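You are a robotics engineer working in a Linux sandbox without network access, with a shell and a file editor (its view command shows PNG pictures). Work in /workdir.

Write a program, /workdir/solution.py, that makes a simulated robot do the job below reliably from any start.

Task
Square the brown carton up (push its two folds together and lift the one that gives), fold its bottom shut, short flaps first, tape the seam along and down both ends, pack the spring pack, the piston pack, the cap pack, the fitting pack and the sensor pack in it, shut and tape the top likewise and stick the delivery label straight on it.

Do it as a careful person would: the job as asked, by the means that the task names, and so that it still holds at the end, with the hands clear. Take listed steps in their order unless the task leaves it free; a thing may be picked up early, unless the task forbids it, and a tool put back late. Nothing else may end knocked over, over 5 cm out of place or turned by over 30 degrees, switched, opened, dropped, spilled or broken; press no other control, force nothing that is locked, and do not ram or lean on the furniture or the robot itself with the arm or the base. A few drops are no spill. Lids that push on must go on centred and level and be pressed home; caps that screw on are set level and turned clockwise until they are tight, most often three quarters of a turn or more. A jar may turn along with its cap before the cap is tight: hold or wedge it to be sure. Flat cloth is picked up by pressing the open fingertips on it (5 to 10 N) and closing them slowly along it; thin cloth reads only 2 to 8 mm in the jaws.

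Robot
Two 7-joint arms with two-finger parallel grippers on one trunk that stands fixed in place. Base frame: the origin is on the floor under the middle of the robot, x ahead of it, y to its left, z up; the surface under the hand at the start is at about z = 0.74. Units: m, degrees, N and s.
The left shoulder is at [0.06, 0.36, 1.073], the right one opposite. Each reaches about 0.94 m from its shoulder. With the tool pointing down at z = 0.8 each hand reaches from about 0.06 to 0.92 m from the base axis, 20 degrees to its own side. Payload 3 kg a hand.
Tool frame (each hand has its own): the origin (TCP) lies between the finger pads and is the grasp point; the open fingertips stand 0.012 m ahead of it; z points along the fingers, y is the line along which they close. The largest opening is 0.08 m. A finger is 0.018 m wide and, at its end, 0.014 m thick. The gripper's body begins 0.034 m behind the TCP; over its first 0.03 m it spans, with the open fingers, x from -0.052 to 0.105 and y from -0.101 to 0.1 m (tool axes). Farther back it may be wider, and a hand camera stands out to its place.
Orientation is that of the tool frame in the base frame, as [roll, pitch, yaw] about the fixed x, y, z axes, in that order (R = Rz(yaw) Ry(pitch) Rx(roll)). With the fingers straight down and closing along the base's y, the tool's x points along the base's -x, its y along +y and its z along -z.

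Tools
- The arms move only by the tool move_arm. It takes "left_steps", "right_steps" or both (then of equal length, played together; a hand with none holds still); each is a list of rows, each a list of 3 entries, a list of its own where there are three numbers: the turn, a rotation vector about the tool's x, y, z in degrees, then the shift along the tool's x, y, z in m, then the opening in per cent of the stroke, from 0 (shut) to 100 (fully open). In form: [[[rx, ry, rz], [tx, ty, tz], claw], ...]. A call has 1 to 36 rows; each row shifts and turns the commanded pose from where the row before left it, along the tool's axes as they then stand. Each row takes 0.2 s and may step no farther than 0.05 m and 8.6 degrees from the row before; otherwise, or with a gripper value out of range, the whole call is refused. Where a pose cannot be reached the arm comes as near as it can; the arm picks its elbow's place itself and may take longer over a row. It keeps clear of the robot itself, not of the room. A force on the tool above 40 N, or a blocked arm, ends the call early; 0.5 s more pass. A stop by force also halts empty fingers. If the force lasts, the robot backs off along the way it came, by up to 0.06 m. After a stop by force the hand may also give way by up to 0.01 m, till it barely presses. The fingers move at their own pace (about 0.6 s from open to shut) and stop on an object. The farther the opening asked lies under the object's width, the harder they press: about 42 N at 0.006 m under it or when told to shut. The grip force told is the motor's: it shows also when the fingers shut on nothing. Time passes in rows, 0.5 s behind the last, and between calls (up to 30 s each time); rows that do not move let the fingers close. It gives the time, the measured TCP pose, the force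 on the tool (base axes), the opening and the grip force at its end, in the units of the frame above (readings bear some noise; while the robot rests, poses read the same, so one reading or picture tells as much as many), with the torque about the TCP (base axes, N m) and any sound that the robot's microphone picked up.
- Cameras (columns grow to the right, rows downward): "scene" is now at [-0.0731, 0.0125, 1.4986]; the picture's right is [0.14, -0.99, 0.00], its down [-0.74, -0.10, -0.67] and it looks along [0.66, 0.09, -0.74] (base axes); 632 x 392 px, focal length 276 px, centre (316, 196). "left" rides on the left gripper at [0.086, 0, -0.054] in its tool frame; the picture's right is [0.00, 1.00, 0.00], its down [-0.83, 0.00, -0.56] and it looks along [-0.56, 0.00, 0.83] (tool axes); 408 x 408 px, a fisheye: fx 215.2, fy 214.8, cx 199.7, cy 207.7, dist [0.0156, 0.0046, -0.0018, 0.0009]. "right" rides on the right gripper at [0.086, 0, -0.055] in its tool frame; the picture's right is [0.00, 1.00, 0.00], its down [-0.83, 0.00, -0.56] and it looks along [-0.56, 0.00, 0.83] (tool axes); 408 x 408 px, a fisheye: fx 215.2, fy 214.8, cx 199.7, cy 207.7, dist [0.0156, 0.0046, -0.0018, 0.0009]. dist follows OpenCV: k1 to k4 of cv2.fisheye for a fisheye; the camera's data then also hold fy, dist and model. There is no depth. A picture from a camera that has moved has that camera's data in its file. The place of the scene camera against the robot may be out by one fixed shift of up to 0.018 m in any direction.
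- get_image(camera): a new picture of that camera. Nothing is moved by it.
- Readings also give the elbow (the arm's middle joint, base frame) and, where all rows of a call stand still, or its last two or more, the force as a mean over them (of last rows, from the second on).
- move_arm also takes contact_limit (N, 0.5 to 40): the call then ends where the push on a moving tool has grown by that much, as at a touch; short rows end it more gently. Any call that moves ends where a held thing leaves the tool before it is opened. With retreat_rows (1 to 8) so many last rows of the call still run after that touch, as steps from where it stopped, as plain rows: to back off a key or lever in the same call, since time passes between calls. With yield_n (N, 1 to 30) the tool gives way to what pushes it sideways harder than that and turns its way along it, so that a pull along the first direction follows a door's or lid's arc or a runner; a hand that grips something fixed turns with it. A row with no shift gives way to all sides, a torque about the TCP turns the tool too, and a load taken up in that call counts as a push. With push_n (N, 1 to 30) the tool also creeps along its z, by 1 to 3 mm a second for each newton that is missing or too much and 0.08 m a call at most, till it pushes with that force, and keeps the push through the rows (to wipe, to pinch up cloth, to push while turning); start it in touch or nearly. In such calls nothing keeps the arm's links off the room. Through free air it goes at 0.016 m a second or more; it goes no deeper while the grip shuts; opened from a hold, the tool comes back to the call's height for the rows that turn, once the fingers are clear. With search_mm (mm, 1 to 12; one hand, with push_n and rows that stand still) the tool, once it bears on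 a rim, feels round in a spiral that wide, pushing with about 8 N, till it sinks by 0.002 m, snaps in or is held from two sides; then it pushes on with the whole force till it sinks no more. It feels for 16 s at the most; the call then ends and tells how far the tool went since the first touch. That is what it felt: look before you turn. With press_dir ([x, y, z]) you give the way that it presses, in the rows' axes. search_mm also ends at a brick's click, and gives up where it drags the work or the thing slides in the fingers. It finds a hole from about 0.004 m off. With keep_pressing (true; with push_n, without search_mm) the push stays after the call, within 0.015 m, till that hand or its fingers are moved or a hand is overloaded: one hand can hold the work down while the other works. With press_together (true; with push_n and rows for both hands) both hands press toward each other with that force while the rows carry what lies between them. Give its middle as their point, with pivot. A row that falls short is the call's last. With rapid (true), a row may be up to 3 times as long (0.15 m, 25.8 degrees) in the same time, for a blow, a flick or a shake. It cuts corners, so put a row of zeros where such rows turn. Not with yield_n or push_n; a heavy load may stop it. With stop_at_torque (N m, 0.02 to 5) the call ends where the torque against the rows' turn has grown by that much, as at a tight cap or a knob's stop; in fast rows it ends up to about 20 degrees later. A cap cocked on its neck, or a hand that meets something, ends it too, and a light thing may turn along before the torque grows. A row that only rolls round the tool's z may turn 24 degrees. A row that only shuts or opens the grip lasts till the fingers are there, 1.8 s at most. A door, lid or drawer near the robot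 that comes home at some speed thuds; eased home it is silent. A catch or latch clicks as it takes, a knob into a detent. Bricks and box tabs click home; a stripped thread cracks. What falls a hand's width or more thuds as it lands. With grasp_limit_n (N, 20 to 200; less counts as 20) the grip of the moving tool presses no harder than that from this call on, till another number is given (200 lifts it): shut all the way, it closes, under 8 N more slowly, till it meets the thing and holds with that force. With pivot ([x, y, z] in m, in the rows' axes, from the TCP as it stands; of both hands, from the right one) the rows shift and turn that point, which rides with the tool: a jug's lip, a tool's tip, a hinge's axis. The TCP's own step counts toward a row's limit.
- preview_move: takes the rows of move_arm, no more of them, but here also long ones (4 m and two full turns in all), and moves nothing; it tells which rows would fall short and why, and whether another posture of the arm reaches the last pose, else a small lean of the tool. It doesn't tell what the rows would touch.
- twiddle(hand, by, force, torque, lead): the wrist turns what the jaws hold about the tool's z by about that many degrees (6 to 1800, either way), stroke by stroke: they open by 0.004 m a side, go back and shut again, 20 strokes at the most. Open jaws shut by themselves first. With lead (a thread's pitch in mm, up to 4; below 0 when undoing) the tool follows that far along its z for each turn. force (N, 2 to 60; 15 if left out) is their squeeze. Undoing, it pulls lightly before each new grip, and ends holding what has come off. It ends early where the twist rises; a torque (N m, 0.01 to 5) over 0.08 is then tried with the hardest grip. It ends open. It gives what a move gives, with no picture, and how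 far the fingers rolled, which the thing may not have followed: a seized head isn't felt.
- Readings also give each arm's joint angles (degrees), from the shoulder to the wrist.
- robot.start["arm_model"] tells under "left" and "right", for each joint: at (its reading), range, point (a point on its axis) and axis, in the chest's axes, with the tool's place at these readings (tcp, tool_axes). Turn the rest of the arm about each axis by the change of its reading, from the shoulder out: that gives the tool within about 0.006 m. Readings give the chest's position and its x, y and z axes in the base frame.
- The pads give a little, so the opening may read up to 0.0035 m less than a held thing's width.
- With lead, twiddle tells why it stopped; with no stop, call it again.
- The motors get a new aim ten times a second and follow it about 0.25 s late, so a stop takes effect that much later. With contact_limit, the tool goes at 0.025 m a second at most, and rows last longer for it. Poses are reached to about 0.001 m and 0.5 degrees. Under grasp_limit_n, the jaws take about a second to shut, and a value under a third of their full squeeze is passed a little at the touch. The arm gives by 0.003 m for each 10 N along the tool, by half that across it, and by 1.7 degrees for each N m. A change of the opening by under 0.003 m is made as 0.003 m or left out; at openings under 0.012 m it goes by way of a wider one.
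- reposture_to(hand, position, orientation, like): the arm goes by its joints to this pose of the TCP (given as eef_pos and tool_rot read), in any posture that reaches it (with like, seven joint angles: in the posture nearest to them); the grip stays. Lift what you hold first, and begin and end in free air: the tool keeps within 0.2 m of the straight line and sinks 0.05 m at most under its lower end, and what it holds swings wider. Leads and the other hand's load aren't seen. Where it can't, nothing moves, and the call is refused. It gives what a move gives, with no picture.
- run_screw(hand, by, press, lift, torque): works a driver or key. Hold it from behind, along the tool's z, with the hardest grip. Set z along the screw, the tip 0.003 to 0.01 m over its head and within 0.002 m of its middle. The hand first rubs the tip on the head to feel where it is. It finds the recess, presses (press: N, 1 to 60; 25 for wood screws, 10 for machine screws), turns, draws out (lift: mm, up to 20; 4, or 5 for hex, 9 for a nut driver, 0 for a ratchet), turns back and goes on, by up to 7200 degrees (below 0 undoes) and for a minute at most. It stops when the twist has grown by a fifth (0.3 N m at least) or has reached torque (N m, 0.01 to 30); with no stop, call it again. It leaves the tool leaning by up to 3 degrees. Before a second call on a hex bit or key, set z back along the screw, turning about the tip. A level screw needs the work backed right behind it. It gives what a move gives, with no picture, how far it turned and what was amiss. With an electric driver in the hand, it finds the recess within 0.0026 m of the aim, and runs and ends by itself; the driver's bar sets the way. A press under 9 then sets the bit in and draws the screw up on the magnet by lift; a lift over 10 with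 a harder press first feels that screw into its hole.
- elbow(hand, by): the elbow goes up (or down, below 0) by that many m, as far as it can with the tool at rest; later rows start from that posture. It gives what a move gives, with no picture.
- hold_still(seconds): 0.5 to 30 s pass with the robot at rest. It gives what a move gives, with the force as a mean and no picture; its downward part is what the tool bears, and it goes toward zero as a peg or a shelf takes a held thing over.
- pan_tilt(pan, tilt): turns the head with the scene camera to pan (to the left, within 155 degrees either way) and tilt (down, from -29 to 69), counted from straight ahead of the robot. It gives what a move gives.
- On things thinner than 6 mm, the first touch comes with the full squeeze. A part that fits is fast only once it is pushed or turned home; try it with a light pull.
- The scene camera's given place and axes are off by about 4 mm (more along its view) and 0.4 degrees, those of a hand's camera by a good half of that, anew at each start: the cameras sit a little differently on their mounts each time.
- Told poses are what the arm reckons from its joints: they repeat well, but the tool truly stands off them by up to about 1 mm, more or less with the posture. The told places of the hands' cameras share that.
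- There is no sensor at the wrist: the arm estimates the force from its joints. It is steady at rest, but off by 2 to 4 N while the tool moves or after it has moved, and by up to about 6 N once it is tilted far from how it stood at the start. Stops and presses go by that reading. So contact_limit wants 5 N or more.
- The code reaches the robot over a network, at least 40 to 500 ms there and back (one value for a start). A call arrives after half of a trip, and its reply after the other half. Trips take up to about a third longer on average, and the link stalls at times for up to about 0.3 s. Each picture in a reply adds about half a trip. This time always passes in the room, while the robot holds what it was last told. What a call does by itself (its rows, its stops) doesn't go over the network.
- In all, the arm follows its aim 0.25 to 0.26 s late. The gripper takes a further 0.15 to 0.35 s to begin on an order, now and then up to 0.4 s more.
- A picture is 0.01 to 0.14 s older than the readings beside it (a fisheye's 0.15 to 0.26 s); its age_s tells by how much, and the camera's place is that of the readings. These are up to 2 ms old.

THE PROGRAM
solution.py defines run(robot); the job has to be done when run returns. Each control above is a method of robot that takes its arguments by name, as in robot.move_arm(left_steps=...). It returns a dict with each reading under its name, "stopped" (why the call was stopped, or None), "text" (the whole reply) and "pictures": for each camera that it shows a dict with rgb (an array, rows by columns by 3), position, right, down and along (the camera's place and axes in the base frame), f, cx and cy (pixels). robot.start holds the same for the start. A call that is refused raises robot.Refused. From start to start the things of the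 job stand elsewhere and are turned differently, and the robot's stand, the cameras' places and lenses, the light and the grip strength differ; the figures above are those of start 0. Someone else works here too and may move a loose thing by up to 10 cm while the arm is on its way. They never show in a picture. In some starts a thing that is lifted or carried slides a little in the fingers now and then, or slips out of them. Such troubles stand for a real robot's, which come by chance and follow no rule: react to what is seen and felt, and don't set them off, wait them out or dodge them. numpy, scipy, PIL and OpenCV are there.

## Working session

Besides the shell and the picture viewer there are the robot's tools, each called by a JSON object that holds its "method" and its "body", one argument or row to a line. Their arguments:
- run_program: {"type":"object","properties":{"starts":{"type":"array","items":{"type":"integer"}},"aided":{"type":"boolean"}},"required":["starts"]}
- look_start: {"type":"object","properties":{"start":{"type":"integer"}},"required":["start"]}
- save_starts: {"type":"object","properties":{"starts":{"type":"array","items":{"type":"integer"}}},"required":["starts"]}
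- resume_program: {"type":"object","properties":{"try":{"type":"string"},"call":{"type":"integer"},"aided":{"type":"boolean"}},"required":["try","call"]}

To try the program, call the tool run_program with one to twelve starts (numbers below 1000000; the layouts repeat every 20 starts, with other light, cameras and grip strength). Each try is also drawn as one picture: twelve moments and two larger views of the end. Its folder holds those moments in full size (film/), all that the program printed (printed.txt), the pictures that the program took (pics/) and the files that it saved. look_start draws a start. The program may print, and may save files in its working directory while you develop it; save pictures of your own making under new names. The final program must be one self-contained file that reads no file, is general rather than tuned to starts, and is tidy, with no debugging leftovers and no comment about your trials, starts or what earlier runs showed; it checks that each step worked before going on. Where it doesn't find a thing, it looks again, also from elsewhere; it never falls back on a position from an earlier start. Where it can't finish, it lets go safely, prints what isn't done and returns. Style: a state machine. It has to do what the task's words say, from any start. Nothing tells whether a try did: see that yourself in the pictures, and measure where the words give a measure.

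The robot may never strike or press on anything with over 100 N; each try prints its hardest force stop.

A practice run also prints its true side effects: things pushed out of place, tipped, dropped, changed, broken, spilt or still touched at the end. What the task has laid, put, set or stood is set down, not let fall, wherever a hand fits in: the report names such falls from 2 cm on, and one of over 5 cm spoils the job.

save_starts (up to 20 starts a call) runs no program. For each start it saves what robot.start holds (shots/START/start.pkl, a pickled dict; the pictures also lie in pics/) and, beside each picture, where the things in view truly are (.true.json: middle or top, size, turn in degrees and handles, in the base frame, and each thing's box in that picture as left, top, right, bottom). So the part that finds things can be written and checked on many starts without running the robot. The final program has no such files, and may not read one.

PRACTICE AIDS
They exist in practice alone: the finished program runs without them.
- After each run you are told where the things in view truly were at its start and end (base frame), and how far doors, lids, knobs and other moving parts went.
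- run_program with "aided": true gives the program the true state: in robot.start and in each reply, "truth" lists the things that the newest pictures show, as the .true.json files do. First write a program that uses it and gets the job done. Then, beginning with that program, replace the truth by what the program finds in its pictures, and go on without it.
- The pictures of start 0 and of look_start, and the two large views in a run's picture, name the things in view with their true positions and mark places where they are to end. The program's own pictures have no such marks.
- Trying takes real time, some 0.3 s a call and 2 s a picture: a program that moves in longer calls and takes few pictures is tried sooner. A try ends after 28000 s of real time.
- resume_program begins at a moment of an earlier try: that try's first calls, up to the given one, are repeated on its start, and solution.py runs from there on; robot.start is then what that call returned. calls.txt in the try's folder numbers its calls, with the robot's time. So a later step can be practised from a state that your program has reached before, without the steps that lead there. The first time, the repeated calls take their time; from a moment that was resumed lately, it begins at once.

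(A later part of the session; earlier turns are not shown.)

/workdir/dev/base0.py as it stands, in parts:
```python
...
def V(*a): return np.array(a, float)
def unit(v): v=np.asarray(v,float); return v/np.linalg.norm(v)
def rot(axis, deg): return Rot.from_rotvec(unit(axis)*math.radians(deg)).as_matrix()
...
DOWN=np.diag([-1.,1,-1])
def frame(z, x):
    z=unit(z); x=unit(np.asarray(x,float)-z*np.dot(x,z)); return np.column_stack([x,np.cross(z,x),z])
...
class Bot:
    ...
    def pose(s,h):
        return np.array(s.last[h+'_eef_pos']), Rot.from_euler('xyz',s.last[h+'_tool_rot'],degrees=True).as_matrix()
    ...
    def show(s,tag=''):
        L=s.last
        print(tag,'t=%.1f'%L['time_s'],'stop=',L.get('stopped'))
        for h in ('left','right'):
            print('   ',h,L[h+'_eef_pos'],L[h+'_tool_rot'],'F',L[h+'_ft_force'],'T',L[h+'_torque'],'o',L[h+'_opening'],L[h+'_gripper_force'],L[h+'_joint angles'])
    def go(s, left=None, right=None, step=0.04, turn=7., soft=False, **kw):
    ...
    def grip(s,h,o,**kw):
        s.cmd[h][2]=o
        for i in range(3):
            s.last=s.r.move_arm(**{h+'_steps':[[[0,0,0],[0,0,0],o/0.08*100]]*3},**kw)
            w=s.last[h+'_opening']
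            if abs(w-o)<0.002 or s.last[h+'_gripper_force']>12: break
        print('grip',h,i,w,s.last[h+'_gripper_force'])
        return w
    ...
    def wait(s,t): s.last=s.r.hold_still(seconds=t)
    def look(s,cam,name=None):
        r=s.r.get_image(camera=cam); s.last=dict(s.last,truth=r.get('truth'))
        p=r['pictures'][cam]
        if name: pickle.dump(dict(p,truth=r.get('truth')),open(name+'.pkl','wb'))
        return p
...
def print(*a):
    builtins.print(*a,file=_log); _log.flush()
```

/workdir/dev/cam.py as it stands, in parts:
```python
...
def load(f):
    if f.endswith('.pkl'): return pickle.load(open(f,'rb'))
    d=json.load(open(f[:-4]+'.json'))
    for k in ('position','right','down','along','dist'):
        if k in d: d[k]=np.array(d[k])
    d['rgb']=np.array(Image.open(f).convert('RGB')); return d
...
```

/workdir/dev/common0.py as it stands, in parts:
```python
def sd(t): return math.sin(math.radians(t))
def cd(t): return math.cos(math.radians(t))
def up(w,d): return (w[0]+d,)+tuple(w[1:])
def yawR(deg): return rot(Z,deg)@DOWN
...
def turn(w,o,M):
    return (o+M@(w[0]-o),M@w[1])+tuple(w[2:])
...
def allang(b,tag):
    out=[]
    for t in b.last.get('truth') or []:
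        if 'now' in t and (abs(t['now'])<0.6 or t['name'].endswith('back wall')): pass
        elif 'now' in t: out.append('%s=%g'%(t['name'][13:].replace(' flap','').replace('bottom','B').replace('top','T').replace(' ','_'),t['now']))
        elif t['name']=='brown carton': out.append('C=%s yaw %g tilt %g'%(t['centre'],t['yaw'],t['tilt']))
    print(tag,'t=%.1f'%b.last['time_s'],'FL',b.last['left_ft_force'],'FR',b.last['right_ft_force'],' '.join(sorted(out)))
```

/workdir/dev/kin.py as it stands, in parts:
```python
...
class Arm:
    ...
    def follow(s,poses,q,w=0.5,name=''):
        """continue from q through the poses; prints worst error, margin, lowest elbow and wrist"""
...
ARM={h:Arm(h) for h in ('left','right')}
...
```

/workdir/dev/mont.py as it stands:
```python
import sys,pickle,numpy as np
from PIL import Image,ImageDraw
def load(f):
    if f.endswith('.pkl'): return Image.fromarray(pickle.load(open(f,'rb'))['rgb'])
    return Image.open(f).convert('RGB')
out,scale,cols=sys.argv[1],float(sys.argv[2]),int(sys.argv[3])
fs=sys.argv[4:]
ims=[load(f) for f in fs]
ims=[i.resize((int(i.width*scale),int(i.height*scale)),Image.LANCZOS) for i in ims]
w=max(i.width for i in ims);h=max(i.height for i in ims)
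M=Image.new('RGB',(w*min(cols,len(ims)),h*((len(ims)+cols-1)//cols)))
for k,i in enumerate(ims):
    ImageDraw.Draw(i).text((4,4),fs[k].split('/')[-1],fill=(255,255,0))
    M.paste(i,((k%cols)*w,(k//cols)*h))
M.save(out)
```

View /workdir/v/a.png

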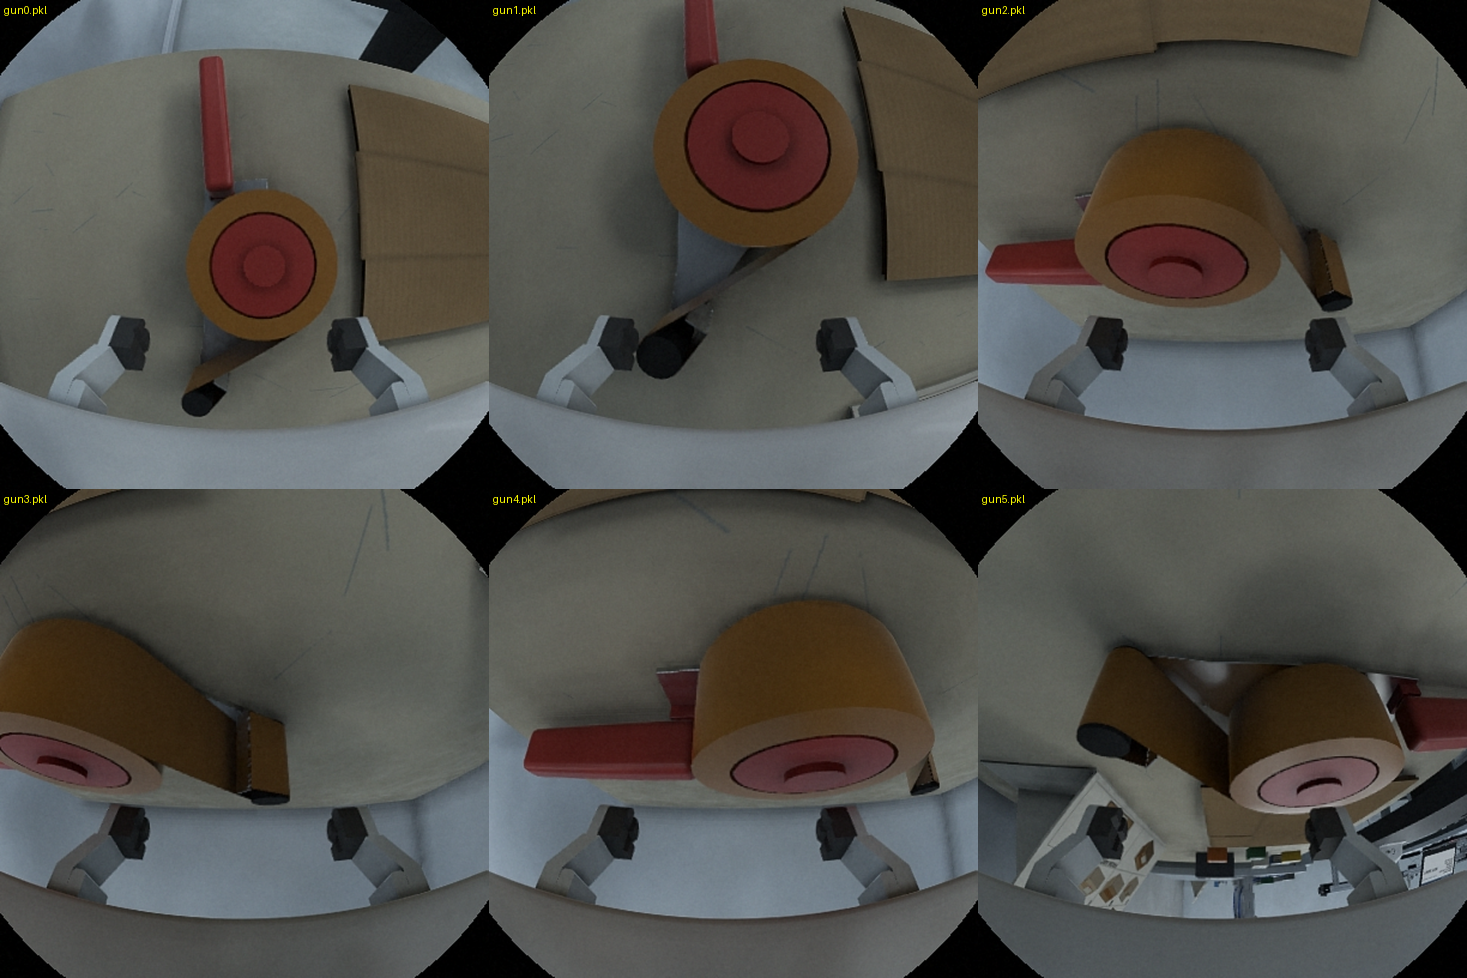

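```bash
cd /workdir; python3 - <<'EOF'
import pickle
d=pickle.load(open('shots/0/start.pkl','rb'))
for h in ('left','right'):
    m=d['arm_model'][h]
    print(h,[j['range'] for j in m['joints']] if 'joints' in m else m)
EOF
cat dev/kin.py
```

```text
left {'at': [5.49, -11.98, 5.81, 133.91, 1.42, 58.02, 10.42], 'range': [[-164.0, 164.0], [-99.0, 99.0], [-164.0, 164.0], [6.0, 174.0], [-164.0, 164.0], [-33.0, 179.0], [-209.0, 119.0]], 'point': [[0.06, 0.36, 0.0], [0.06, 0.36, 0.0], [-0.0053, 0.3663, 0.3091], [0.0739, 0.3503, 0.3262], [0.4368, 0.2814, 0.1927], [0.4368, 0.2814, 0.1927], [0.5233, 0.2655, 0.0857]], 'axis': [[0.0, 0.0, -1.0], [0.0956, 0.9954, 0.0], [0.2066, -0.0198, -0.9782], [0.1937, 0.9808, 0.021], [-0.8342, 0.1534, 0.5297], [0.1809, 0.9835, 0.0], [0.0002, -0.0001, 1.0]], 'slides': [False, False, False, False, False, False, False], 'tcp': [0.5233, 0.2655, -0.0143], 'tool_axes': [[-1.0, 0.0001, 0.0002], [0.0001, 1.0, 0.0001], [-0.0002, 0.0001, -1.0]]}
right {'at': [14.49, -6.94, 5.47, 129.32, 0.82, 57.58, 19.47], 'range': [[-164.0, 164.0], [-99.0, 99.0], [-164.0, 164.0], [6.0, 174.0], [-164.0, 164.0], [-33.0, 179.0], [-209.0, 119.0]], 'point': [[0.06, -0.36, 0.0], [0.06, -0.36, 0.0], [0.023, -0.3696, 0.3137], [0.1, -0.3415, 0.3236], [0.4469, -0.2175, 0.1875], [0.4469, -0.2175, 0.1875], [0.5299, -0.188, 0.0805]], 'axis': [[0.0, 0.0, 1.0], [-0.2503, 0.9682, 0.0], [-0.117, -0.0303, 0.9927], [-0.3408, 0.9401, -0.0115], [0.7958, 0.2819, -0.5359], [-0.3336, 0.9427, 0.0005], [0.0002, 0.0006, -1.0]], 'slides': [False, False, False, False, False, False, False], 'tcp': [0.5299, -0.188, -0.0195], 'tool_axes': [[-1.0, -0.0003, -0.0002], [-0.0003, 1.0, 0.0006], [0.0002, 0.0006, -1.0]]}
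import pickle, math, numpy as np
from scipy.spatial.transform import Rotation as Rot
_s=pickle.load(open('/workdir/shots/0/start.pkl','rb'))
CH=np.array([0,0,1.073])
def _rm(a,t):
    K=np.array([[0,-a[2],a[1]],[a[2],0,-a[0]],[-a[1],a[0],0]]); return np.eye(3)+math.sin(t)*K+(1-math.cos(t))*K@K
class Arm:
    def __init__(s,h):
        m=_s['arm_model'][h]; s.h=h
        s.q0=np.array(m['at']); s.lo,s.hi=np.array(m['range']).T
        s.pt=np.array(m['point'])+CH; s.ax=np.array(m['axis']); s.ax/=np.linalg.norm(s.ax,axis=1)[:,None]
        s.tcp=np.array(m['tcp'])+CH; s.R=Rot.from_matrix(np.array(m['tool_axes']).T).as_matrix()
    def fk(s,q):
        R=np.eye(3); t=np.zeros(3); P=[];A=[]
        for i in range(7):
            P.append(R@s.pt[i]+t); A.append(R@s.ax[i])
            M=_rm(s.ax[i],math.radians(q[i]-s.q0[i])); t=R@(s.pt[i]-M@s.pt[i])+t; R=R@M
        return R@s.tcp+t,R@s.R,np.array(P),np.array(A)
    def ik(s,p,R,q,it=60,pref=None,w=0.0):
        q=np.array(q,float)
        for _ in range(it):
            p1,R1,P,A=s.fk(q)
            e=np.r_[p-p1,0.3*Rot.from_matrix(R@R1.T).as_rotvec()]
            J=np.vstack([np.cross(A,p1-P).T,0.3*A.T])
            n=np.linalg.norm(e)
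            if n<2e-4 and not w: break
            if n>0.08: e*=0.08/n
            free=np.ones(7,bool)
            for k in range(3):
                Jf=J*free; Ji=Jf.T@np.linalg.inv(Jf@Jf.T+1e-4*np.eye(6)); d=np.degrees(Ji@e)
                if w:
                    mid=(s.lo+s.hi)/2; x=(q-mid)/((s.hi-s.lo)/2)
                    g=-20*x**7*w+(0 if pref is None else 0.1*w*(pref-q))
                    d+=((np.eye(7)-Ji@Jf)@(g*free))
                bad=((q+d<s.lo+1)&(d<0))|((q+d>s.hi-1)&(d>0))
                if not (bad&free).any(): break
                free&=~bad
            q=np.clip(q+d*free,s.lo+1,s.hi-1)
        p1,R1,P,A=s.fk(q)
        return q,np.linalg.norm(p-p1)+0.3*Rot.from_matrix(R@R1.T).magnitude()
    def margin(s,q): return np.minimum(q-s.lo,s.hi-q).min()
    def solutions(s,p,R,n=30,seed=0):
        rng=np.random.default_rng(seed); out=[]
        for i in range(n):
            q=s.q0+rng.normal(size=7)*[40,25,40,20,60,40,90] if i else s.q0
            q,e=s.ik(p,R,np.clip(q,s.lo+5,s.hi-5),40)
            if e>2e-3: continue
            q,e=s.ik(p,R,q,30,w=1); q,e=s.ik(p,R,q)
            if e<1e-3 and all(np.abs(q-o).max()>25 for o in out): out.append(q)
        return sorted(out,key=lambda q:-s.margin(q))
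    def follow(s,poses,q,w=0.5,name=''):
        """continue from q through the poses; prints worst error, margin, lowest elbow and wrist"""
        p0,R0,_,_=s.fk(q); worst=0; mg=99; le=lw=9; Q=[]
        for t in poses:
            p,R=t[0],t[1]
            rv=Rot.from_matrix(R0.T@R).as_rotvec(); k=max(1,math.ceil(np.linalg.norm(p-p0)/0.04),math.ceil(np.degrees(np.linalg.norm(rv))/8))
            for j in range(1,k+1):
                pp=p0+(p-p0)*j/k; RR=R0@Rot.from_rotvec(rv*j/k).as_matrix()
                q,e=s.ik(pp,RR,q,3,w=w); q,e=s.ik(pp,RR,q,15)
                P=s.fk(q)[2]; worst=max(worst,e); mg=min(mg,s.margin(q)); le=min(le,P[3,2]); lw=min(lw,P[4,2])
            p0,R0=p,R; Q.append(q)
        if name: print('%-28s %s err %.4f margin %3.0f elbow z %.2f wrist z %.2f q'%(name,s.h[0],worst,mg,le,lw),np.round(q).astype(int))
        return q,worst,mg,Q
ARM={h:Arm(h) for h in ('left','right')}
def V(*a): return np.array(a, float)
def unit(v): v=np.asarray(v,float); return v/np.linalg.norm(v)
def rot(axis, deg): return Rot.from_rotvec(unit(axis)*math.radians(deg)).as_matrix()
X,Y,Z=np.eye(3)
def frame(z, x):
    z=unit(z); x=unit(np.asarray(x,float)-z*np.dot(x,z)); return np.column_stack([x,np.cross(z,x),z])
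def sd(t): return math.sin(math.radians(t))
def cd(t): return math.cos(math.radians(t))
```

```bash
cd /workdir; cat > dev/geo.py <<'EOF'
TZ=0.74
def squeeze_pose(c,n,e,beta=42,o=0.05):
    z=n*cd(beta)-e*sd(beta); x=-(n*sd(beta)+e*cd(beta)); R=frame(z,x)
    return (c-R@V(-0.009,0,0.0125),R,o)
def short_pose(hinge,i,k,th,r=0.053,lean=25,o=0.08,off=0.0):
    z=-Z*cd(lean)+i*sd(lean); R=frame(z,k); s=np.sign(R[:,1]@i)
    P=hinge+r*(i*sd(th)+Z*cd(th))+(0.0105+off)*(-i*cd(th)+Z*sd(th))
    return (P-R@V(0,s*(o/2+0.007),0.0055),R,o)
def long_pose(hinge,i,th,r=0.055,lean=38,o=0.08,off=0.0):
    z=-Z*cd(lean)+i*sd(lean); R=frame(z,-i)
    P=hinge+r*(i*sd(th)+Z*cd(th))+(0.0035+off)*(-i*cd(th)+Z*sd(th))
    return (P-R@V(-0.009 if th<90-lean else 0.009,0,0.0125)-(R[:,0]*0 if th<90-lean else -0.018*(i*sd(th)+Z*cd(th))*(-1)),R,o)
EOF
cat > dev/ex7.py <<'EOF'
def main(robot):
    b=Bot(robot)
    c=V(0.566,-0.161,0.74); a=V(cd(-84),sd(-84),0); f=np.cross(Z,a); t=74.2
    s=a*cd(t)+Z*sd(t); m=a*sd(t)-Z*cd(t); C=c+0.08*s+0.0035*Z; e=unit(s-f)
    def grips(gap): 
        return dict(right=squeeze_pose(C+0.12*a+(0.0035+gap)*m,-m,e),left=squeeze_pose(C-0.12*a-(0.0035+gap)*m,m,e))
    G=grips(0.03)
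    pr,Rr=b.pose('right')
    b.go(right=[(pr+0.03*Z-0.1*Y,yawR(45)),(V(0.56,-0.42,1.03),yawR(90))],left=[(V(0.54,0.1,1.03),yawR(-90))])
    b.go(**{h:[up(G[h],0.1*Z),G[h]] for h in G}); b.look('scene','s0'); allang(b,'beside'); b.show()
    b.go(**grips(0.0),step=0.01); allang(b,'touch')
    G=grips(-0.005); b.go(**G,step=0.003); allang(b,'squeeze')
    W={h:[] for h in G}; C1=V(0.60,-0.14,TZ+0.1305)
    for k,u in enumerate(np.linspace(0,1,13)):
        M=rot(Z,-6*u)@rot(-a,90*u); d=(C1-C)*u+Z*(0.04+0.03*math.sin(math.pi*u)-0.02*u)
        for h in G: W[h].append(up(turn(G[h],C,M),d))
    b.go(**{h:W[h][:7] for h in G},step=0.02); b.look('scene','s1'); allang(b,'half')
    b.go(**{h:W[h][7:] for h in G},step=0.02); allang(b,'turned')
    b.go(**{h:up(turn(G[h],C,M),C1-C) for h in G},step=0.005); allang(b,'down'); b.show()
    G=grips(0.03); G={h:up(turn(G[h],C,M),C1-C) for h in G}
    b.go(**G,step=0.01); allang(b,'free')
    b.go(**{h:up(G[h],0.12*Z) for h in G}); b.look('scene','s2'); allang(b,'up')
    for t in b.last['truth']:
        if 'carton' in t['name']: print(t)
EOF
cat dev/base0.py dev/common0.py dev/geo.py dev/ex7.py > solution.py
```

```text
(no output)
```

{"method": "resume_program", "body": {
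  "try": "019_start13",
  "call": 46,
  "aided": true
}}

```text
start 13: the program ran to its end; ended at 94 s after 9 calls; force stops 1, the hardest at 45 N; side effects: sp carton right is still touched; sp carton back is still touched; sp carton left is still touched; picture: runs/020_start13/film.png
truly, at the start (base frame, m): brown carton middle [0.536, -0.172, 0.742], turned -85.0 degrees; spring pack middle [0.488, 0.286, 0.756], turned 34.0 degrees; brown carton inside top [0.492, -0.176, 0.823], turned -85.0 degrees; piston pack middle [0.543, 0.091, 0.755], turned 63.0 degrees; cap pack middle [0.629, 0.245, 0.761], turned 54.0 degrees; fitting pack middle [0.634, 0.141, 0.755], turned 30.0 degrees; sensor pack middle [0.735, 0.003, 0.758], turned -82.0 degrees; delivery label middle [0.75, 0.157, 0.815], turned -95.0 degrees; brown carton left wall middle [0.532, -0.132, 0.748], turned to 2.0 degrees (shut 90.0, open 0.0); brown carton left bottom flap middle [0.445, -0.141, 0.748], turned to 0.0 degrees (shut 90.0, open 0.0); brown carton front bottom flap middle [0.445, -0.181, 0.742], turned to 0.0 degrees (shut 90.0, open 0.0); brown carton left top flap middle [0.62, -0.124, 0.748], turned to 0.0 degrees (shut 90.0, open 0.0); brown carton back wall middle [0.552, -0.331, 0.751], turned to 178.0 degrees (shut 90.0, open 0.0); brown carton back bottom flap middle [0.461, -0.34, 0.751], turned to 0.0 degrees (shut 90.0, open 0.0); brown carton front top flap middle [0.627, -0.163, 0.742], turned to 0.0 degrees (shut 90.0, open 0.0); label feeder middle [0.775, 0.155, 0.777], turned -95.0 degrees
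truly, at the end (base frame, m): brown carton middle [0.579, -0.119, 0.77], turned -89.0 degrees; spring pack middle [0.488, 0.286, 0.756], turned 34.0 degrees; piston pack middle [0.58, 0.36, 0.755], turned 0.0 degrees; cap pack middle [0.629, 0.245, 0.761], turned 54.0 degrees; fitting pack middle [0.634, 0.141, 0.755], turned 30.0 degrees; sensor pack middle [0.735, 0.003, 0.758], turned -82.0 degrees; delivery label middle [0.75, 0.157, 0.815], turned -95.0 degrees; brown carton right wall middle [0.585, -0.254, 0.876], turned to 65.3 degrees (shut 90.0, open 0.0); brown carton right top flap middle [0.672, -0.252, 0.873], turned to -0.0 degrees (shut 90.0, open 0.0); brown carton left wall middle [0.579, -0.016, 0.824], turned to 65.3 degrees (shut 90.0, open 0.0); brown carton right bottom flap middle [0.497, -0.256, 0.879], turned to -0.0 degrees (shut 90.0, open 0.0); brown carton left top flap middle [0.666, -0.015, 0.821], turned to 0.4 degrees (shut 90.0, open 0.0); brown carton back wall middle [0.585, -0.151, 0.93], turned to 114.7 degrees (shut 90.0, open 0.0); brown carton left bottom flap middle [0.491, -0.018, 0.826], turned to 0.0 degrees (shut 90.0, open 0.0); brown carton back top flap middle [0.676, -0.149, 0.927], turned to 0.0 degrees (shut 90.0, open 0.0); brown carton back bottom flap middle [0.493, -0.153, 0.933], turned to 0.0 degrees (shut 90.0, open 0.0)
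truly, parts that move: brown carton left wall turns from 90 (shut) to 0 (open) degrees: 2 at the start, 2 to 135 on the way, 65.3 at the end; brown carton left bottom flap turns from 90 (shut) to 0 (open) degrees: 0 at the start, 0 to 0 on the way, 0 at the end; brown carton front bottom flap turns from 90 (shut) to 0 (open) degrees: 0 at the start, 0 to 0.1 on the way, 0.1 at the end; brown carton left top flap turns from 90 (shut) to 0 (open) degrees: 0 at the start, 0 to 0.4 on the way, 0.4 at the end; brown carton back wall turns from 90 (shut) to 0 (open) degrees: 178 at the start, 45 to 178 on the way, 114.7 at the end; brown carton back bottom flap turns from 90 (shut) to 0 (open) degrees: 0 at the start, 0 to 0 on the way, 0 at the end; brown carton front top flap turns from 90 (shut) to 0 (open) degrees: 0 at the start, 0 to 0 on the way, 0 at the end; brown carton right wall turns from 90 (shut) to 0 (open) degrees: 135 at the start, 65.2 to 135 on the way, 65.3 at the end
```

```bash
cd /workdir; d=$(./last); cut -c1-260 $d/log.txt | head -30; python3 dev/mont.py v/a.png 1 2 $d/s0.pkl $d/sstop.pkl
```

```text
beside t=85.1 FL [1.4, 1.1, 1.7] FR [3.0, -0.6, 0.2] C=[0.566, -0.161, 0.742] yaw -84 tilt 0 left_wall=74.2 right_wall=74.2
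 t=85.1 stop= None
    left [0.5477, -0.0165, 0.8356] [133.8, 18.8, 62.1] F [1.4, 1.1, 1.7] T [-0.04, 0.31, -0.24] o 0.0499 0.1 [-36.1, 71.2, 66.2, 121.8, -144.1, 30.8, 15.1]
    right [0.5845, -0.3486, 0.8081] [-109.7, 43.6, -37.2] F [3.0, -0.6, 0.2] T [-0.41, 0.17, 0.83] o 0.0499 0.1 [-11.2, 36.5, -7.5, 125.7, 92.7, 78.9, -205.9]
touch t=86.7 FL [0.4, 1.6, 1.2] FR [1.1, -0.8, 0.8] C=[0.566, -0.16, 0.742] yaw -84 tilt 0 left_wall=74.1 right_wall=74.1
squeeze t=87.7 FL [0.1, 11.4, 4.4] FR [1.6, -10.3, -0.7] C=[0.566, -0.16, 0.742] yaw -84 tilt 0 left_wall=73.2 right_wall=73.2
half t=91.3 FL [-0.3, 1.6, 2.2] FR [-0.3, -1.7, -0.7] C=[0.569, -0.121, 0.763] yaw -89 tilt 10 left_wall=66.1 right_wall=66.1
STOP t=93.9 stop= stopped in row 10 (left hand): the force on the tool passed its limit at 45 N (the readings are from after the stop); the commanded pose is now the measured one
    left [0.5998, -0.0152, 0.9244] [-144.4, 39.5, 101.5] F [1.4, 2.8, 10.2] T [0.05, -0.15, 0.09] o 0.0486 0.0 [-32.5, 82.5, 80.7, 93.8, -31.5, 65.9, -47.6]
    right [0.5939, -0.2866, 0.9013] [136.4, 44.2, -134.7] F [1.8, -3.3, -1.1] T [-0.1, 0.08, 0.79] o 0.0499 0.0 [0.7, 25.6, -9.8, 117.0, 60.6, 78.0, -109.3]
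STOP t=93.9 stopped in row 10 (left hand): the force on the tool passed  FL [1.4, 2.8, 10.2] FR [1.8, -3.3, -1.1] C=[0.578, -0.119, 0.77] yaw -89 tilt 13 left_wall=65.6 right_wall=65.6
Traceback (most recent call last):
  File "solution.py", line 114, in run
    try: main(robot)
         ~~~~^^^^^^^
  File "solution.py", line 157, in main
    b.go(**{h:W[h][7:] for h in G},step=0.02); allang(b,'turned')
    ~~~~^^^^^^^^^^^^^^^^^^^^^^^^^^^^^^^^^^^^^
  File "solution.py", line 61, in go
    s.show('STOP'); s.angles('STOP'); s.look('scene','sstop'); raise RuntimeError(s.last['stopped'])
                                                               ^^^^^^^^^^^^^^^^^^^^^^^^^^^^^^^^^^^^^
RuntimeError: stopped in row 10 (left hand): the force on the tool passed its limit at 45 N (the readings are from after the stop); the commanded pose is now the measured one

real 29.817134380340576
```

View /workdir/v/a.png

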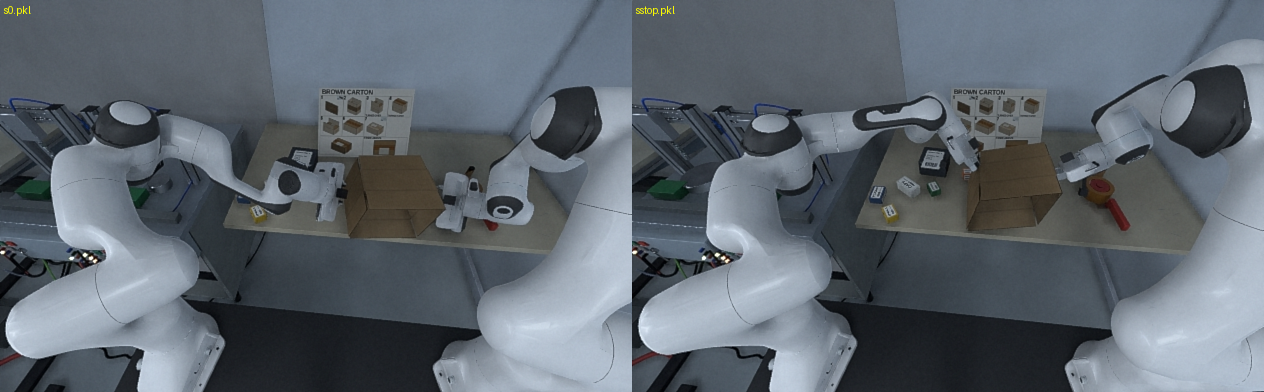

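```bash
cd /workdir
cat > /tmp/k1.py <<'EOF'
import sys; sys.path.insert(0,'/workdir/dev')
from kin import *
def dirz(az,el): return V(cd(az)*cd(el),sd(az)*cd(el),-sd(el))
for h,sg in (('right',1),('left',-1)):
  for cam in (1,-1):
    for (x,y) in ((0.46,-0.2),(0.55,-0.2)):
      A=ARM[h]
      def P(az,el): 
          z=dirz(sg*az,el); return frame(z,cam*V(-sd(sg*az),cd(sg*az),0))
      p=V(x,y,0.9)
      # start: vertical
      R0=np.diag([-1.,1,-1]); Rv=P(90,90)
      yaw=np.degrees(np.arctan2(-Rv[1,0],-Rv[0,0]))
      if abs(abs(yaw)-180)<1: yaw=sg*180
      pre=[(V(0.55,-sg*0.25,1.05),rot(Z,yaw*u)@R0) for u in (0.5,1)]
      q,*_=A.follow(pre,A.q0,name='vertical cam%d x%.2f'%(cam,x))
      q,*_=A.follow([(V(0.45,y-sg*0.1,1.05),P(90,45)),(V(0.42,y-sg*0.05,1.0),P(60,10)),(p-0.05*X,P(15,0)),(p,P(15,0))],q,name='  pinch')
      q,*_=A.follow([(V(0.55,-0.12-sg*0.1,0.95),P(60,0)),(V(0.6,-0.12-sg*0.05,1.0),P(90,40)),(V(0.6,-0.12+sg*0.08,0.98),P(90,90))],q,name='  stand')
EOF
python3 /tmp/k1.py
```

```text
vertical cam1 x0.46          r err 0.0000 margin  45 elbow z 1.40 wrist z 1.26 q [ 11  -6   1 129   0  57  13]
  pinch                      r err 0.0001 margin   1 elbow z 1.10 wrist z 0.93 q [  96  -78 -122  165  144   69 -159]
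  stand                      r err 0.0002 margin   6 elbow z 1.13 wrist z 0.95 q [ 158  -34 -119  105  -34   61   52]
vertical cam1 x0.55          r err 0.0000 margin  45 elbow z 1.40 wrist z 1.26 q [ 11  -6   1 129   0  57  13]
  pinch                      r err 0.0002 margin   1 elbow z 1.19 wrist z 0.96 q [ -68   62   65  153  157   71 -141]
  stand                      r err 0.0001 margin  13 elbow z 1.20 wrist z 0.97 q [ -5  24  40 107 -18  56  42]
vertical cam-1 x0.46         r err 0.0000 margin  42 elbow z 1.40 wrist z 1.26 q [  21   -6   -8  129   -1   57 -167]
  pinch                      r err 0.3135 margin   4 elbow z 1.06 wrist z 0.98 q [  67  -86 -109  169    9  -10 -204]
  stand                      r err 0.0136 margin   3 elbow z 1.01 wrist z 0.96 q [ 155  -38 -114  105  -39   64 -125]
vertical cam-1 x0.55         r err 0.0000 margin  42 elbow z 1.40 wrist z 1.26 q [  21   -6   -8  129   -1   57 -167]
  pinch                      r err 0.2983 margin   2 elbow z 1.06 wrist z 1.00 q [  85  -87 -100  155   23  -13 -207]
  stand                      r err 0.0241 margin   4 elbow z 1.02 wrist z 0.98 q [ 154  -40 -113  105  -41   64 -124]
vertical cam1 x0.46          l err 0.0000 margin  40 elbow z 1.40 wrist z 1.26 q [  17   -6   -5  129   -1   57 -167]
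  pinch                      l err 0.2970 margin   2 elbow z 1.00 wrist z 0.82 q [ -64  -96  117   86  121  -30 -113]
  stand                      l err 0.3544 margin   3 elbow z 1.01 wrist z 0.84 q [-106  -45  137   85 -131  -28   12]
vertical cam1 x0.55          l err 0.0000 margin  40 elbow z 1.40 wrist z 1.26 q [  17   -6   -5  129   -1   57 -167]
  pinch                      l err 0.4822 margin   1 elbow z 0.99 wrist z 0.82 q [ 102   98  -64   76  111  -29 -107]
  stand                      l err 0.3500 margin   1 elbow z 1.01 wrist z 0.85 q [  20   64   58   51  -50   84 -118]
vertical cam-1 x0.46         l err 0.0000 margin  45 elbow z 1.40 wrist z 1.26 q [  6  -6   7 129   1  57  12]
  pinch                      l err 0.1761 margin   1 elbow z 1.00 wrist z 0.82 q [116  97 -63  86 122 -29  67]
  stand                      l err 0.4696 margin   2 elbow z 1.00 wrist z 0.85 q [41 51 10 54 -8 75 49]
vertical cam-1 x0.55         l err 0.0000 margin  45 elbow z 1.40 wrist z 1.26 q [  6  -6   7 129   1  57  12]
  pinch                      l err 0.1552 margin   1 elbow z 1.03 wrist z 0.90 q [  -8   92   70  109  163   88 -161]
  stand                      l err 0.3249 margin   2 elbow z 1.05 wrist z 0.92 q [ 24  41  34  93 115 -19 -87]
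```

```bash
cd /workdir; cat > /tmp/k1.py <<'EOF'
import sys; sys.path.insert(0,'/workdir/dev')
from kin import *
def dirz(az,el): return V(cd(az)*cd(el),sd(az)*cd(el),-sd(el))
h='left';A=ARM[h]
for cam in (1,-1):
    for (x,y) in ((0.42,-0.2),(0.5,-0.15),(0.6,-0.25),(0.5,-0.3)):
      def P(az,el): 
          z=dirz(az,el); return frame(z,cam*V(-sd(az),cd(az),0))
      p=V(x,y,0.9)
      R0=np.diag([-1.,1,-1]); yaw=-90*cam
      pre=[(V(0.55,0.1,1.05),rot(Z,yaw*0.5)@R0),(V(x,y,1.05),rot(Z,yaw)@R0)]
      q,*_=A.follow(pre,A.q0,name='vertical cam%d x%.2f y%.2f'%(cam,x,y))
      q,*_=A.follow([(p-0.05*X+0.1*Z,P(0,45)),(p-0.05*X,P(0,0)),(p,P(0,0))],q,name='  pinch')
      q,*_=A.follow([(V(0.68,-0.12,1.0),P(0,90))],q,name='  stand')
      for e in (90,-90):
          A.follow([(V(0.6,-0.12+e/90*0.08,1.0),P(e,90))],q,name='  yaw %d'%e)
EOF
python3 /tmp/k1.py
```

```text
vertical cam1 x0.42 y-0.20   l err 0.0000 margin  42 elbow z 1.33 wrist z 1.26 q [ 34  24  27  92 -12  67 -26]
  pinch                      l err 0.0000 margin  58 elbow z 1.26 wrist z 0.98 q [  69   40    5  108 -106   84   59]
  stand                      l err 0.0001 margin  40 elbow z 1.19 wrist z 1.01 q [ 26  56  25  46 -21  81 -46]
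  yaw 90                     l err 0.0000 margin  47 elbow z 1.21 wrist z 1.21 q [23 26 15 94 -8 61 41]
  yaw -90                    l err 0.0000 margin  41 elbow z 1.19 wrist z 1.21 q [  28   56   37   50  -30   81 -124]
vertical cam1 x0.50 y-0.15   l err 0.0000 margin  42 elbow z 1.33 wrist z 1.26 q [ 29  25  24  90 -11  68 -34]
  pinch                      l err 0.0000 margin  50 elbow z 1.27 wrist z 0.98 q [  62   38    2  112 -114   78   62]
  stand                      l err 0.0001 margin  40 elbow z 1.19 wrist z 1.01 q [ 26  56  26  46 -21  81 -46]
  yaw 90                     l err 0.0000 margin  47 elbow z 1.21 wrist z 1.21 q [23 26 16 94 -8 61 41]
  yaw -90                    l err 0.0000 margin  41 elbow z 1.19 wrist z 1.21 q [  28   56   37   50  -31   81 -124]
vertical cam1 x0.60 y-0.25   l err 0.0354 margin  27 elbow z 1.17 wrist z 1.25 q [ 49  58   0  33   0  86 -42]
  pinch                      l err 0.0000 margin  28 elbow z 1.13 wrist z 0.97 q [ 90  71 -50  76 -74  42  50]
  stand                      l err 0.0001 margin  34 elbow z 1.16 wrist z 1.00 q [ 35  54   6  46  -5  80 -51]
  yaw 90                     l err 0.0000 margin  48 elbow z 1.21 wrist z 1.21 q [43 25 -8 94  4 61 34]
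  yaw -90                    l err 0.0000 margin  41 elbow z 1.20 wrist z 1.21 q [  36   52   19   51  -16   79 -128]
vertical cam1 x0.50 y-0.30   l err 0.0160 margin   7 elbow z 1.11 wrist z 1.25 q [ 55  69  12  13 -11  98 -33]
  pinch                      l err 0.1683 margin   2 elbow z 0.96 wrist z 0.91 q [ 73  97 -33  13 -62  74  19]
  stand                      l err 0.0882 margin   1 elbow z 0.99 wrist z 0.93 q [ 42  79 -93   7  92 101 -55]
  yaw 90                     l err 0.1231 margin   1 elbow z 1.14 wrist z 1.21 q [ 41  77 -92   7  89 113  33]
  yaw -90                    l err 0.0069 margin   1 elbow z 1.13 wrist z 1.21 q [  50   79  -87    7   86  101 -137]
vertical cam-1 x0.42 y-0.20  l err 0.0002 margin   2 elbow z 1.21 wrist z 1.26 q [113  64 -90  88  64  91 115]
  pinch                      l err 0.1557 margin   1 elbow z 1.00 wrist z 0.87 q [141  97 -68 125  79  -4 118]
  stand                      l err 0.0003 margin   6 elbow z 1.09 wrist z 0.91 q [ 62  69 -68  43  60  91 113]
  yaw 90                     l err 0.3830 margin   2 elbow z 1.11 wrist z 1.16 q [ 94  80 -96 113  84  95 117]
  yaw -90                    l err 0.0001 margin  14 elbow z 1.16 wrist z 1.21 q [ 72  65 -62  49  53  88  30]
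vertical cam-1 x0.50 y-0.15  l err 0.0003 margin   4 elbow z 1.25 wrist z 1.26 q [102  52 -78  87  51  83 112]
  pinch                      l err 0.1124 margin   1 elbow z 1.04 wrist z 0.85 q [117  89 -61 114  75 -25 114]
  stand                      l err 0.0003 margin   6 elbow z 1.11 wrist z 0.88 q [ 62  68 -66  43  58  91 113]
  yaw 90                     l err 0.3813 margin   2 elbow z 1.11 wrist z 1.16 q [ 94  80 -96 113  84  96 117]
  yaw -90                    l err 0.0001 margin  14 elbow z 1.16 wrist z 1.21 q [ 71  64 -60  49  51  87  31]
vertical cam-1 x0.60 y-0.25  l err 0.0690 margin   4 elbow z 1.15 wrist z 1.25 q [ 73  75 -92  42  83  99 114]
  pinch                      l err 0.1599 margin   2 elbow z 1.05 wrist z 0.88 q [102  88 -65  94  62 -17 117]
  stand                      l err 0.0002 margin   6 elbow z 1.10 wrist z 0.91 q [ 62  69 -67  43  59  91 113]
  yaw 90                     l err 0.3823 margin   2 elbow z 1.11 wrist z 1.16 q [ 94  80 -96 112  84  95 117]
  yaw -90                    l err 0.0001 margin  14 elbow z 1.16 wrist z 1.21 q [ 71  64 -60  49  52  87  31]
vertical cam-1 x0.50 y-0.30  l err 0.0695 margin   3 elbow z 1.13 wrist z 1.24 q [ 91  73 -89  58  77  94 116]
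  pinch                      l err 0.1910 margin   1 elbow z 1.03 wrist z 0.89 q [115  91 -69  99  67 -11 118]
  stand                      l err 0.0002 margin   7 elbow z 1.09 wrist z 0.92 q [ 62  69 -68  43  60  91 112]
  yaw 90                     l err 0.3797 margin   2 elbow z 1.11 wrist z 1.16 q [ 96  81 -97 114  85  94 117]
  yaw -90                    l err 0.0001 margin  14 elbow z 1.16 wrist z 1.21 q [ 72  65 -61  49  53  88  30]
```

```bash
cd /workdir; cat > dev/ex7.py <<'EOF'
def carton(b):
    for t in b.last['truth']:
        if 'carton' in t['name']: print('  ',t['name'][13:],t.get('centre'),t.get('now'),t.get('pivot'),t.get('axis'),t.get('yaw'),t.get('tilt'))
def main(robot):
    b=Bot(robot)
    c=V(0.566,-0.161,0.74); a=V(cd(-84),sd(-84),0); f=np.cross(Z,a); t=74.2
    s=a*cd(t)+Z*sd(t)
    B=c+0.16*s+0.00525*Z           # middle of the back wall
    P=B-f*(0.1305-0.022)
    R=frame(f,-a)
    b.go(right=[(V(0.55,-0.3,1.1),DOWN),(V(0.5,-0.6,1.1),DOWN)],left=[(V(0.55,0.15,1.08),yawR(-84)),(V(0.5,-0.1,1.08),yawR(-84),0.04)])
    b.go(left=[(P-0.05*f+0.1*Z,frame(f-Z,-a)),(P-0.05*f,R)]); b.show('before'); b.look('scene','s0')
    b.go(left=(P,R),step=0.02); allang(b,'in')
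    b.grip('left',0,grasp_limit_n=60); allang(b,'grip')
    W=[]
    for th in (0,15,30,45,60,75,90):
        z=0.74+0.24*sd(th)+0.16*cd(th)+0.04
        W.append((V(np.interp(th,[0,90],[P[0],0.62]),np.interp(th,[0,90],[P[1],-0.13]),z),rot(-a,th)@R))
    b.go(left=W[:2],step=0.02); b.look('scene','s1'); allang(b,'lifted')
    b.go(left=W[2:],step=0.03); allang(b,'hanging'); b.wait(1); b.show('hang')
    R2=frame(-Z,-X); C=V(0.62,-0.13,0)
    P2=C+0.08*sd(t)*Y+0.00175*Y-0.08*cd(t)*(-X)*1+Z*(0.74+0.261-0.022)
    b.go(left=(P2+0.03*Z,R2)); allang(b,'yawed')
    b.go(left=(P2,R2),step=0.006); allang(b,'down'); b.show()
    b.grip('left',0.04)
    b.go(left=(P2+0.06*Z,R2)); b.go(left=(P2+0.06*Z+0.2*Y,R2)); b.look('scene','s2'); allang(b,'free'); carton(b)
EOF
cat dev/base0.py dev/common0.py dev/geo.py dev/ex7.py > solution.py
```

```text
(no output)
```

{"method": "resume_program", "body": {
  "try": "019_start13",
  "call": 46,
  "aided": true
}}

```text
start 13: the program ran to its end; ended at 105 s after 15 calls; force stops 0; side effects: none; picture: runs/021_start13/film.png
truly, at the start (base frame, m): brown carton middle [0.536, -0.172, 0.742], turned -85.0 degrees; spring pack middle [0.488, 0.286, 0.756], turned 34.0 degrees; brown carton inside top [0.492, -0.176, 0.823], turned -85.0 degrees; piston pack middle [0.543, 0.091, 0.755], turned 63.0 degrees; cap pack middle [0.629, 0.245, 0.761], turned 54.0 degrees; fitting pack middle [0.634, 0.141, 0.755], turned 30.0 degrees; sensor pack middle [0.735, 0.003, 0.758], turned -82.0 degrees; delivery label middle [0.75, 0.157, 0.815], turned -95.0 degrees; brown carton left wall middle [0.532, -0.132, 0.748], turned to 2.0 degrees (shut 90.0, open 0.0); brown carton left bottom flap middle [0.445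, -0.141, 0.748], turned to 0.0 degrees (shut 90.0, open 0.0); brown carton front bottom flap middle [0.445, -0.181, 0.742], turned to 0.0 degrees (shut 90.0, open 0.0); brown carton left top flap middle [0.62, -0.124, 0.748], turned to 0.0 degrees (shut 90.0, open 0.0); brown carton back wall middle [0.552, -0.331, 0.751], turned to 178.0 degrees (shut 90.0, open 0.0); brown carton back bottom flap middle [0.461, -0.34, 0.751], turned to 0.0 degrees (shut 90.0, open 0.0); brown carton front top flap middle [0.627, -0.163, 0.742], turned to 0.0 degrees (shut 90.0, open 0.0); label feeder middle [0.775, 0.155, 0.777], turned -95.0 degrees
truly, at the end (base frame, m): brown carton middle [0.596, -0.21, 0.871], turned 0.0 degrees; spring pack middle [0.488, 0.286, 0.756], turned 34.0 degrees; piston pack middle [0.58, 0.36, 0.755], turned 0.0 degrees; cap pack middle [0.629, 0.245, 0.761], turned 54.0 degrees; fitting pack middle [0.634, 0.141, 0.755], turned 30.0 degrees; sensor pack middle [0.735, 0.003, 0.758], turned -82.0 degrees; delivery label middle [0.75, 0.157, 0.815], turned -95.0 degrees; brown carton back bottom flap middle [0.639, -0.052, 0.963], turned to -0.0 degrees (shut 90.0, open 0.0); brown carton back wall middle [0.639, -0.052, 0.871], turned to 105.9 degrees (shut 90.0, open 0.0); label feeder middle [0.775, 0.155, 0.777], turned -95.0 degrees; brown carton right bottom flap middle [0.74, -0.132, 0.959], turned to -0.0 degrees (shut 90.0, open 0.0); brown carton left bottom flap middle [0.496, -0.13, 0.959], turned to 0.0 degrees (shut 90.0, open 0.0); brown carton back top flap middle [0.639, -0.052, 0.78], turned to -0.0 degrees (shut 90.0, open 0.0); brown carton right wall middle [0.74, -0.131, 0.871], turned to 74.1 degrees (shut 90.0, open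 0.0); brown carton left wall middle [0.496, -0.13, 0.871], turned to 74.1 degrees (shut 90.0, open 0.0); brown carton front bottom flap middle [0.596, -0.21, 0.963], turned to 0.1 degrees (shut 90.0, open 0.0)
truly, parts that move: brown carton left wall turns from 90 (shut) to 0 (open) degrees: 2 at the start, 2 to 75.6 on the way, 74.1 at the end; brown carton left bottom flap turns from 90 (shut) to 0 (open) degrees: 0 at the start, 0 to 0 on the way, 0 at the end; brown carton front bottom flap turns from 90 (shut) to 0 (open) degrees: 0 at the start, 0 to 0.1 on the way, 0.1 at the end; brown carton left top flap turns from 90 (shut) to 0 (open) degrees: 0 at the start, 0 to 0 on the way, 0 at the end; brown carton back wall turns from 90 (shut) to 0 (open) degrees: 178 at the start, 104.4 to 178 on the way, 105.9 at the end; brown carton back bottom flap turns from 90 (shut) to 0 (open) degrees: 0 at the start, -2.3 to 1.4 on the way, -0 at the end; brown carton front top flap turns from 90 (shut) to 0 (open) degrees: 0 at the start, 0 to 0 on the way, 0 at the end; brown carton back top flap turns from 90 (shut) to 0 (open) degrees: 0 at the start, 0 to 0 on the way, -0 at the end
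```

```bash
cd /workdir; d=$(./last); cut -c1-260 $d/log.txt | head -50; python3 dev/mont.py v/a.png 0.8 3 $d/s*.pkl
```

```text
before t=82.7 stop= None
    left [0.4103, -0.22, 0.9008] [89.7, 0.2, 95.6] F [2.6, 0.7, 0.8] T [0.13, -0.08, -0.37] o 0.0397 0.1 [61.4, 46.1, 17.3, 101.0, -106.1, 94.1, 54.1]
    right [0.4998, -0.6005, 1.0988] [179.7, -0.1, -179.7] F [1.3, -1.5, -0.5] T [-0.08, 0.14, 0.12] o 0.08 0.0 [-13.7, -9.3, -14.3, 124.7, -2.3, 64.5, -27.1]
in t=84.9 FL [0.7, 1.2, 1.4] FR [0.7, -0.8, -1.0] C=[0.566, -0.161, 0.742] yaw -84 tilt 0 left_wall=74.2
grip left 0 0.0032 22.5
grip t=86.7 FL [0.4, 1.2, 1.3] FR [0.7, -0.8, -0.9] C=[0.566, -0.161, 0.742] yaw -84 tilt 0 left_wall=74.2
lifted t=88.9 FL [0.8, 2.0, -1.0] FR [0.3, -0.6, -0.2] C=[0.543, -0.155, 0.815] yaw -84 tilt 17 back_B=1.4 left_wall=74.8
hanging t=92.8 FL [1.7, 0.2, -0.9] FR [0.7, 0.5, -1.2] C=[0.459, -0.106, 0.902] yaw -84 tilt 87 back_B=-2.3 left_wall=75.6
hang t=94.5 stop= None
    left [0.6174, -0.1305, 1.0209] [179.9, 0.1, 95.7] F [2.1, -0.3, -1.4] T [0.22, 0.1, -0.24] o 0.0032 21.4 [18.7, 44.1, 35.5, 67.9, -24.8, 75.1, -31.8]
    right [0.4999, -0.6002, 1.0987] [179.7, -0.1, -179.7] F [0.5, 0.6, -1.0] T [-0.21, -0.02, 0.03] o 0.08 0.0 [-13.7, -9.3, -14.3, 124.7, -2.3, 64.6, -27.1]
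yawed t=97.6 FL [1.0, -0.5, -0.5] FR [0.5, 0.0, -0.1] C=[0.594, -0.206, 0.892] yaw -1 tilt 87 back_B=-2.3 left_wall=74.3
down t=99.4 FL [1.4, 2.6, 3.5] FR [0.7, -0.1, -0.1] C=[0.596, -0.21, 0.871] yaw 0 tilt 90 left_wall=74.1
 t=99.4 stop= None
    left [0.6396, -0.0519, 0.9826] [-179.9, 0.3, -180.0] F [1.4, 2.6, 3.5] T [-0.02, 0.21, 0.05] o 0.0032 21.9 [17.8, 35.5, 22.9, 83.5, -14.7, 63.6, 43.4]
    right [0.4998, -0.6002, 1.0988] [179.7, -0.1, -179.7] F [0.7, -0.1, -0.1] T [-0.09, -0.05, 0.06] o 0.08 0.0 [-13.7, -9.3, -14.3, 124.7, -2.3, 64.6, -27.1]
grip left 0 0.0403 0.1
free t=104.4 FL [1.0, 0.3, -0.1] FR [0.4, 0.2, -0.7] C=[0.596, -0.21, 0.871] yaw 0 tilt 90 left_wall=74.1 right_wall=74.1
    [0.596, -0.21, 0.871] None None None 0.0 90
   inside None None None None 0.0 None
   back bottom flap [0.639, -0.052, 0.963] -0.0 [0.639, -0.052, 0.922] [1.0, 0.0, 0.0] None None
   back wall [0.639, -0.052, 0.871] 105.9 [0.759, -0.054, 0.871] [0.0, 0.0, 1.0] None None
   right bottom flap [0.74, -0.132, 0.959] -0.0 [0.74, -0.132, 0.918] [-0.27, -0.96, 0.0] None None
   left bottom flap [0.496, -0.13, 0.959] 0.0 [0.496, -0.13, 0.918] [0.27, 0.96, 0.0] None None
   back top flap [0.639, -0.052, 0.78] -0.0 [0.639, -0.052, 0.821] [-1.0, 0.0, 0.0] None None
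   right wall [0.74, -0.131, 0.871] 74.1 [0.716, -0.208, 0.871] [0.0, 0.0, 1.0] None None
   left wall [0.496, -0.13, 0.871] 74.1 [0.519, -0.054, 0.871] [0.0, 0.0, 1.0] None None
real 50.58987736701965
```

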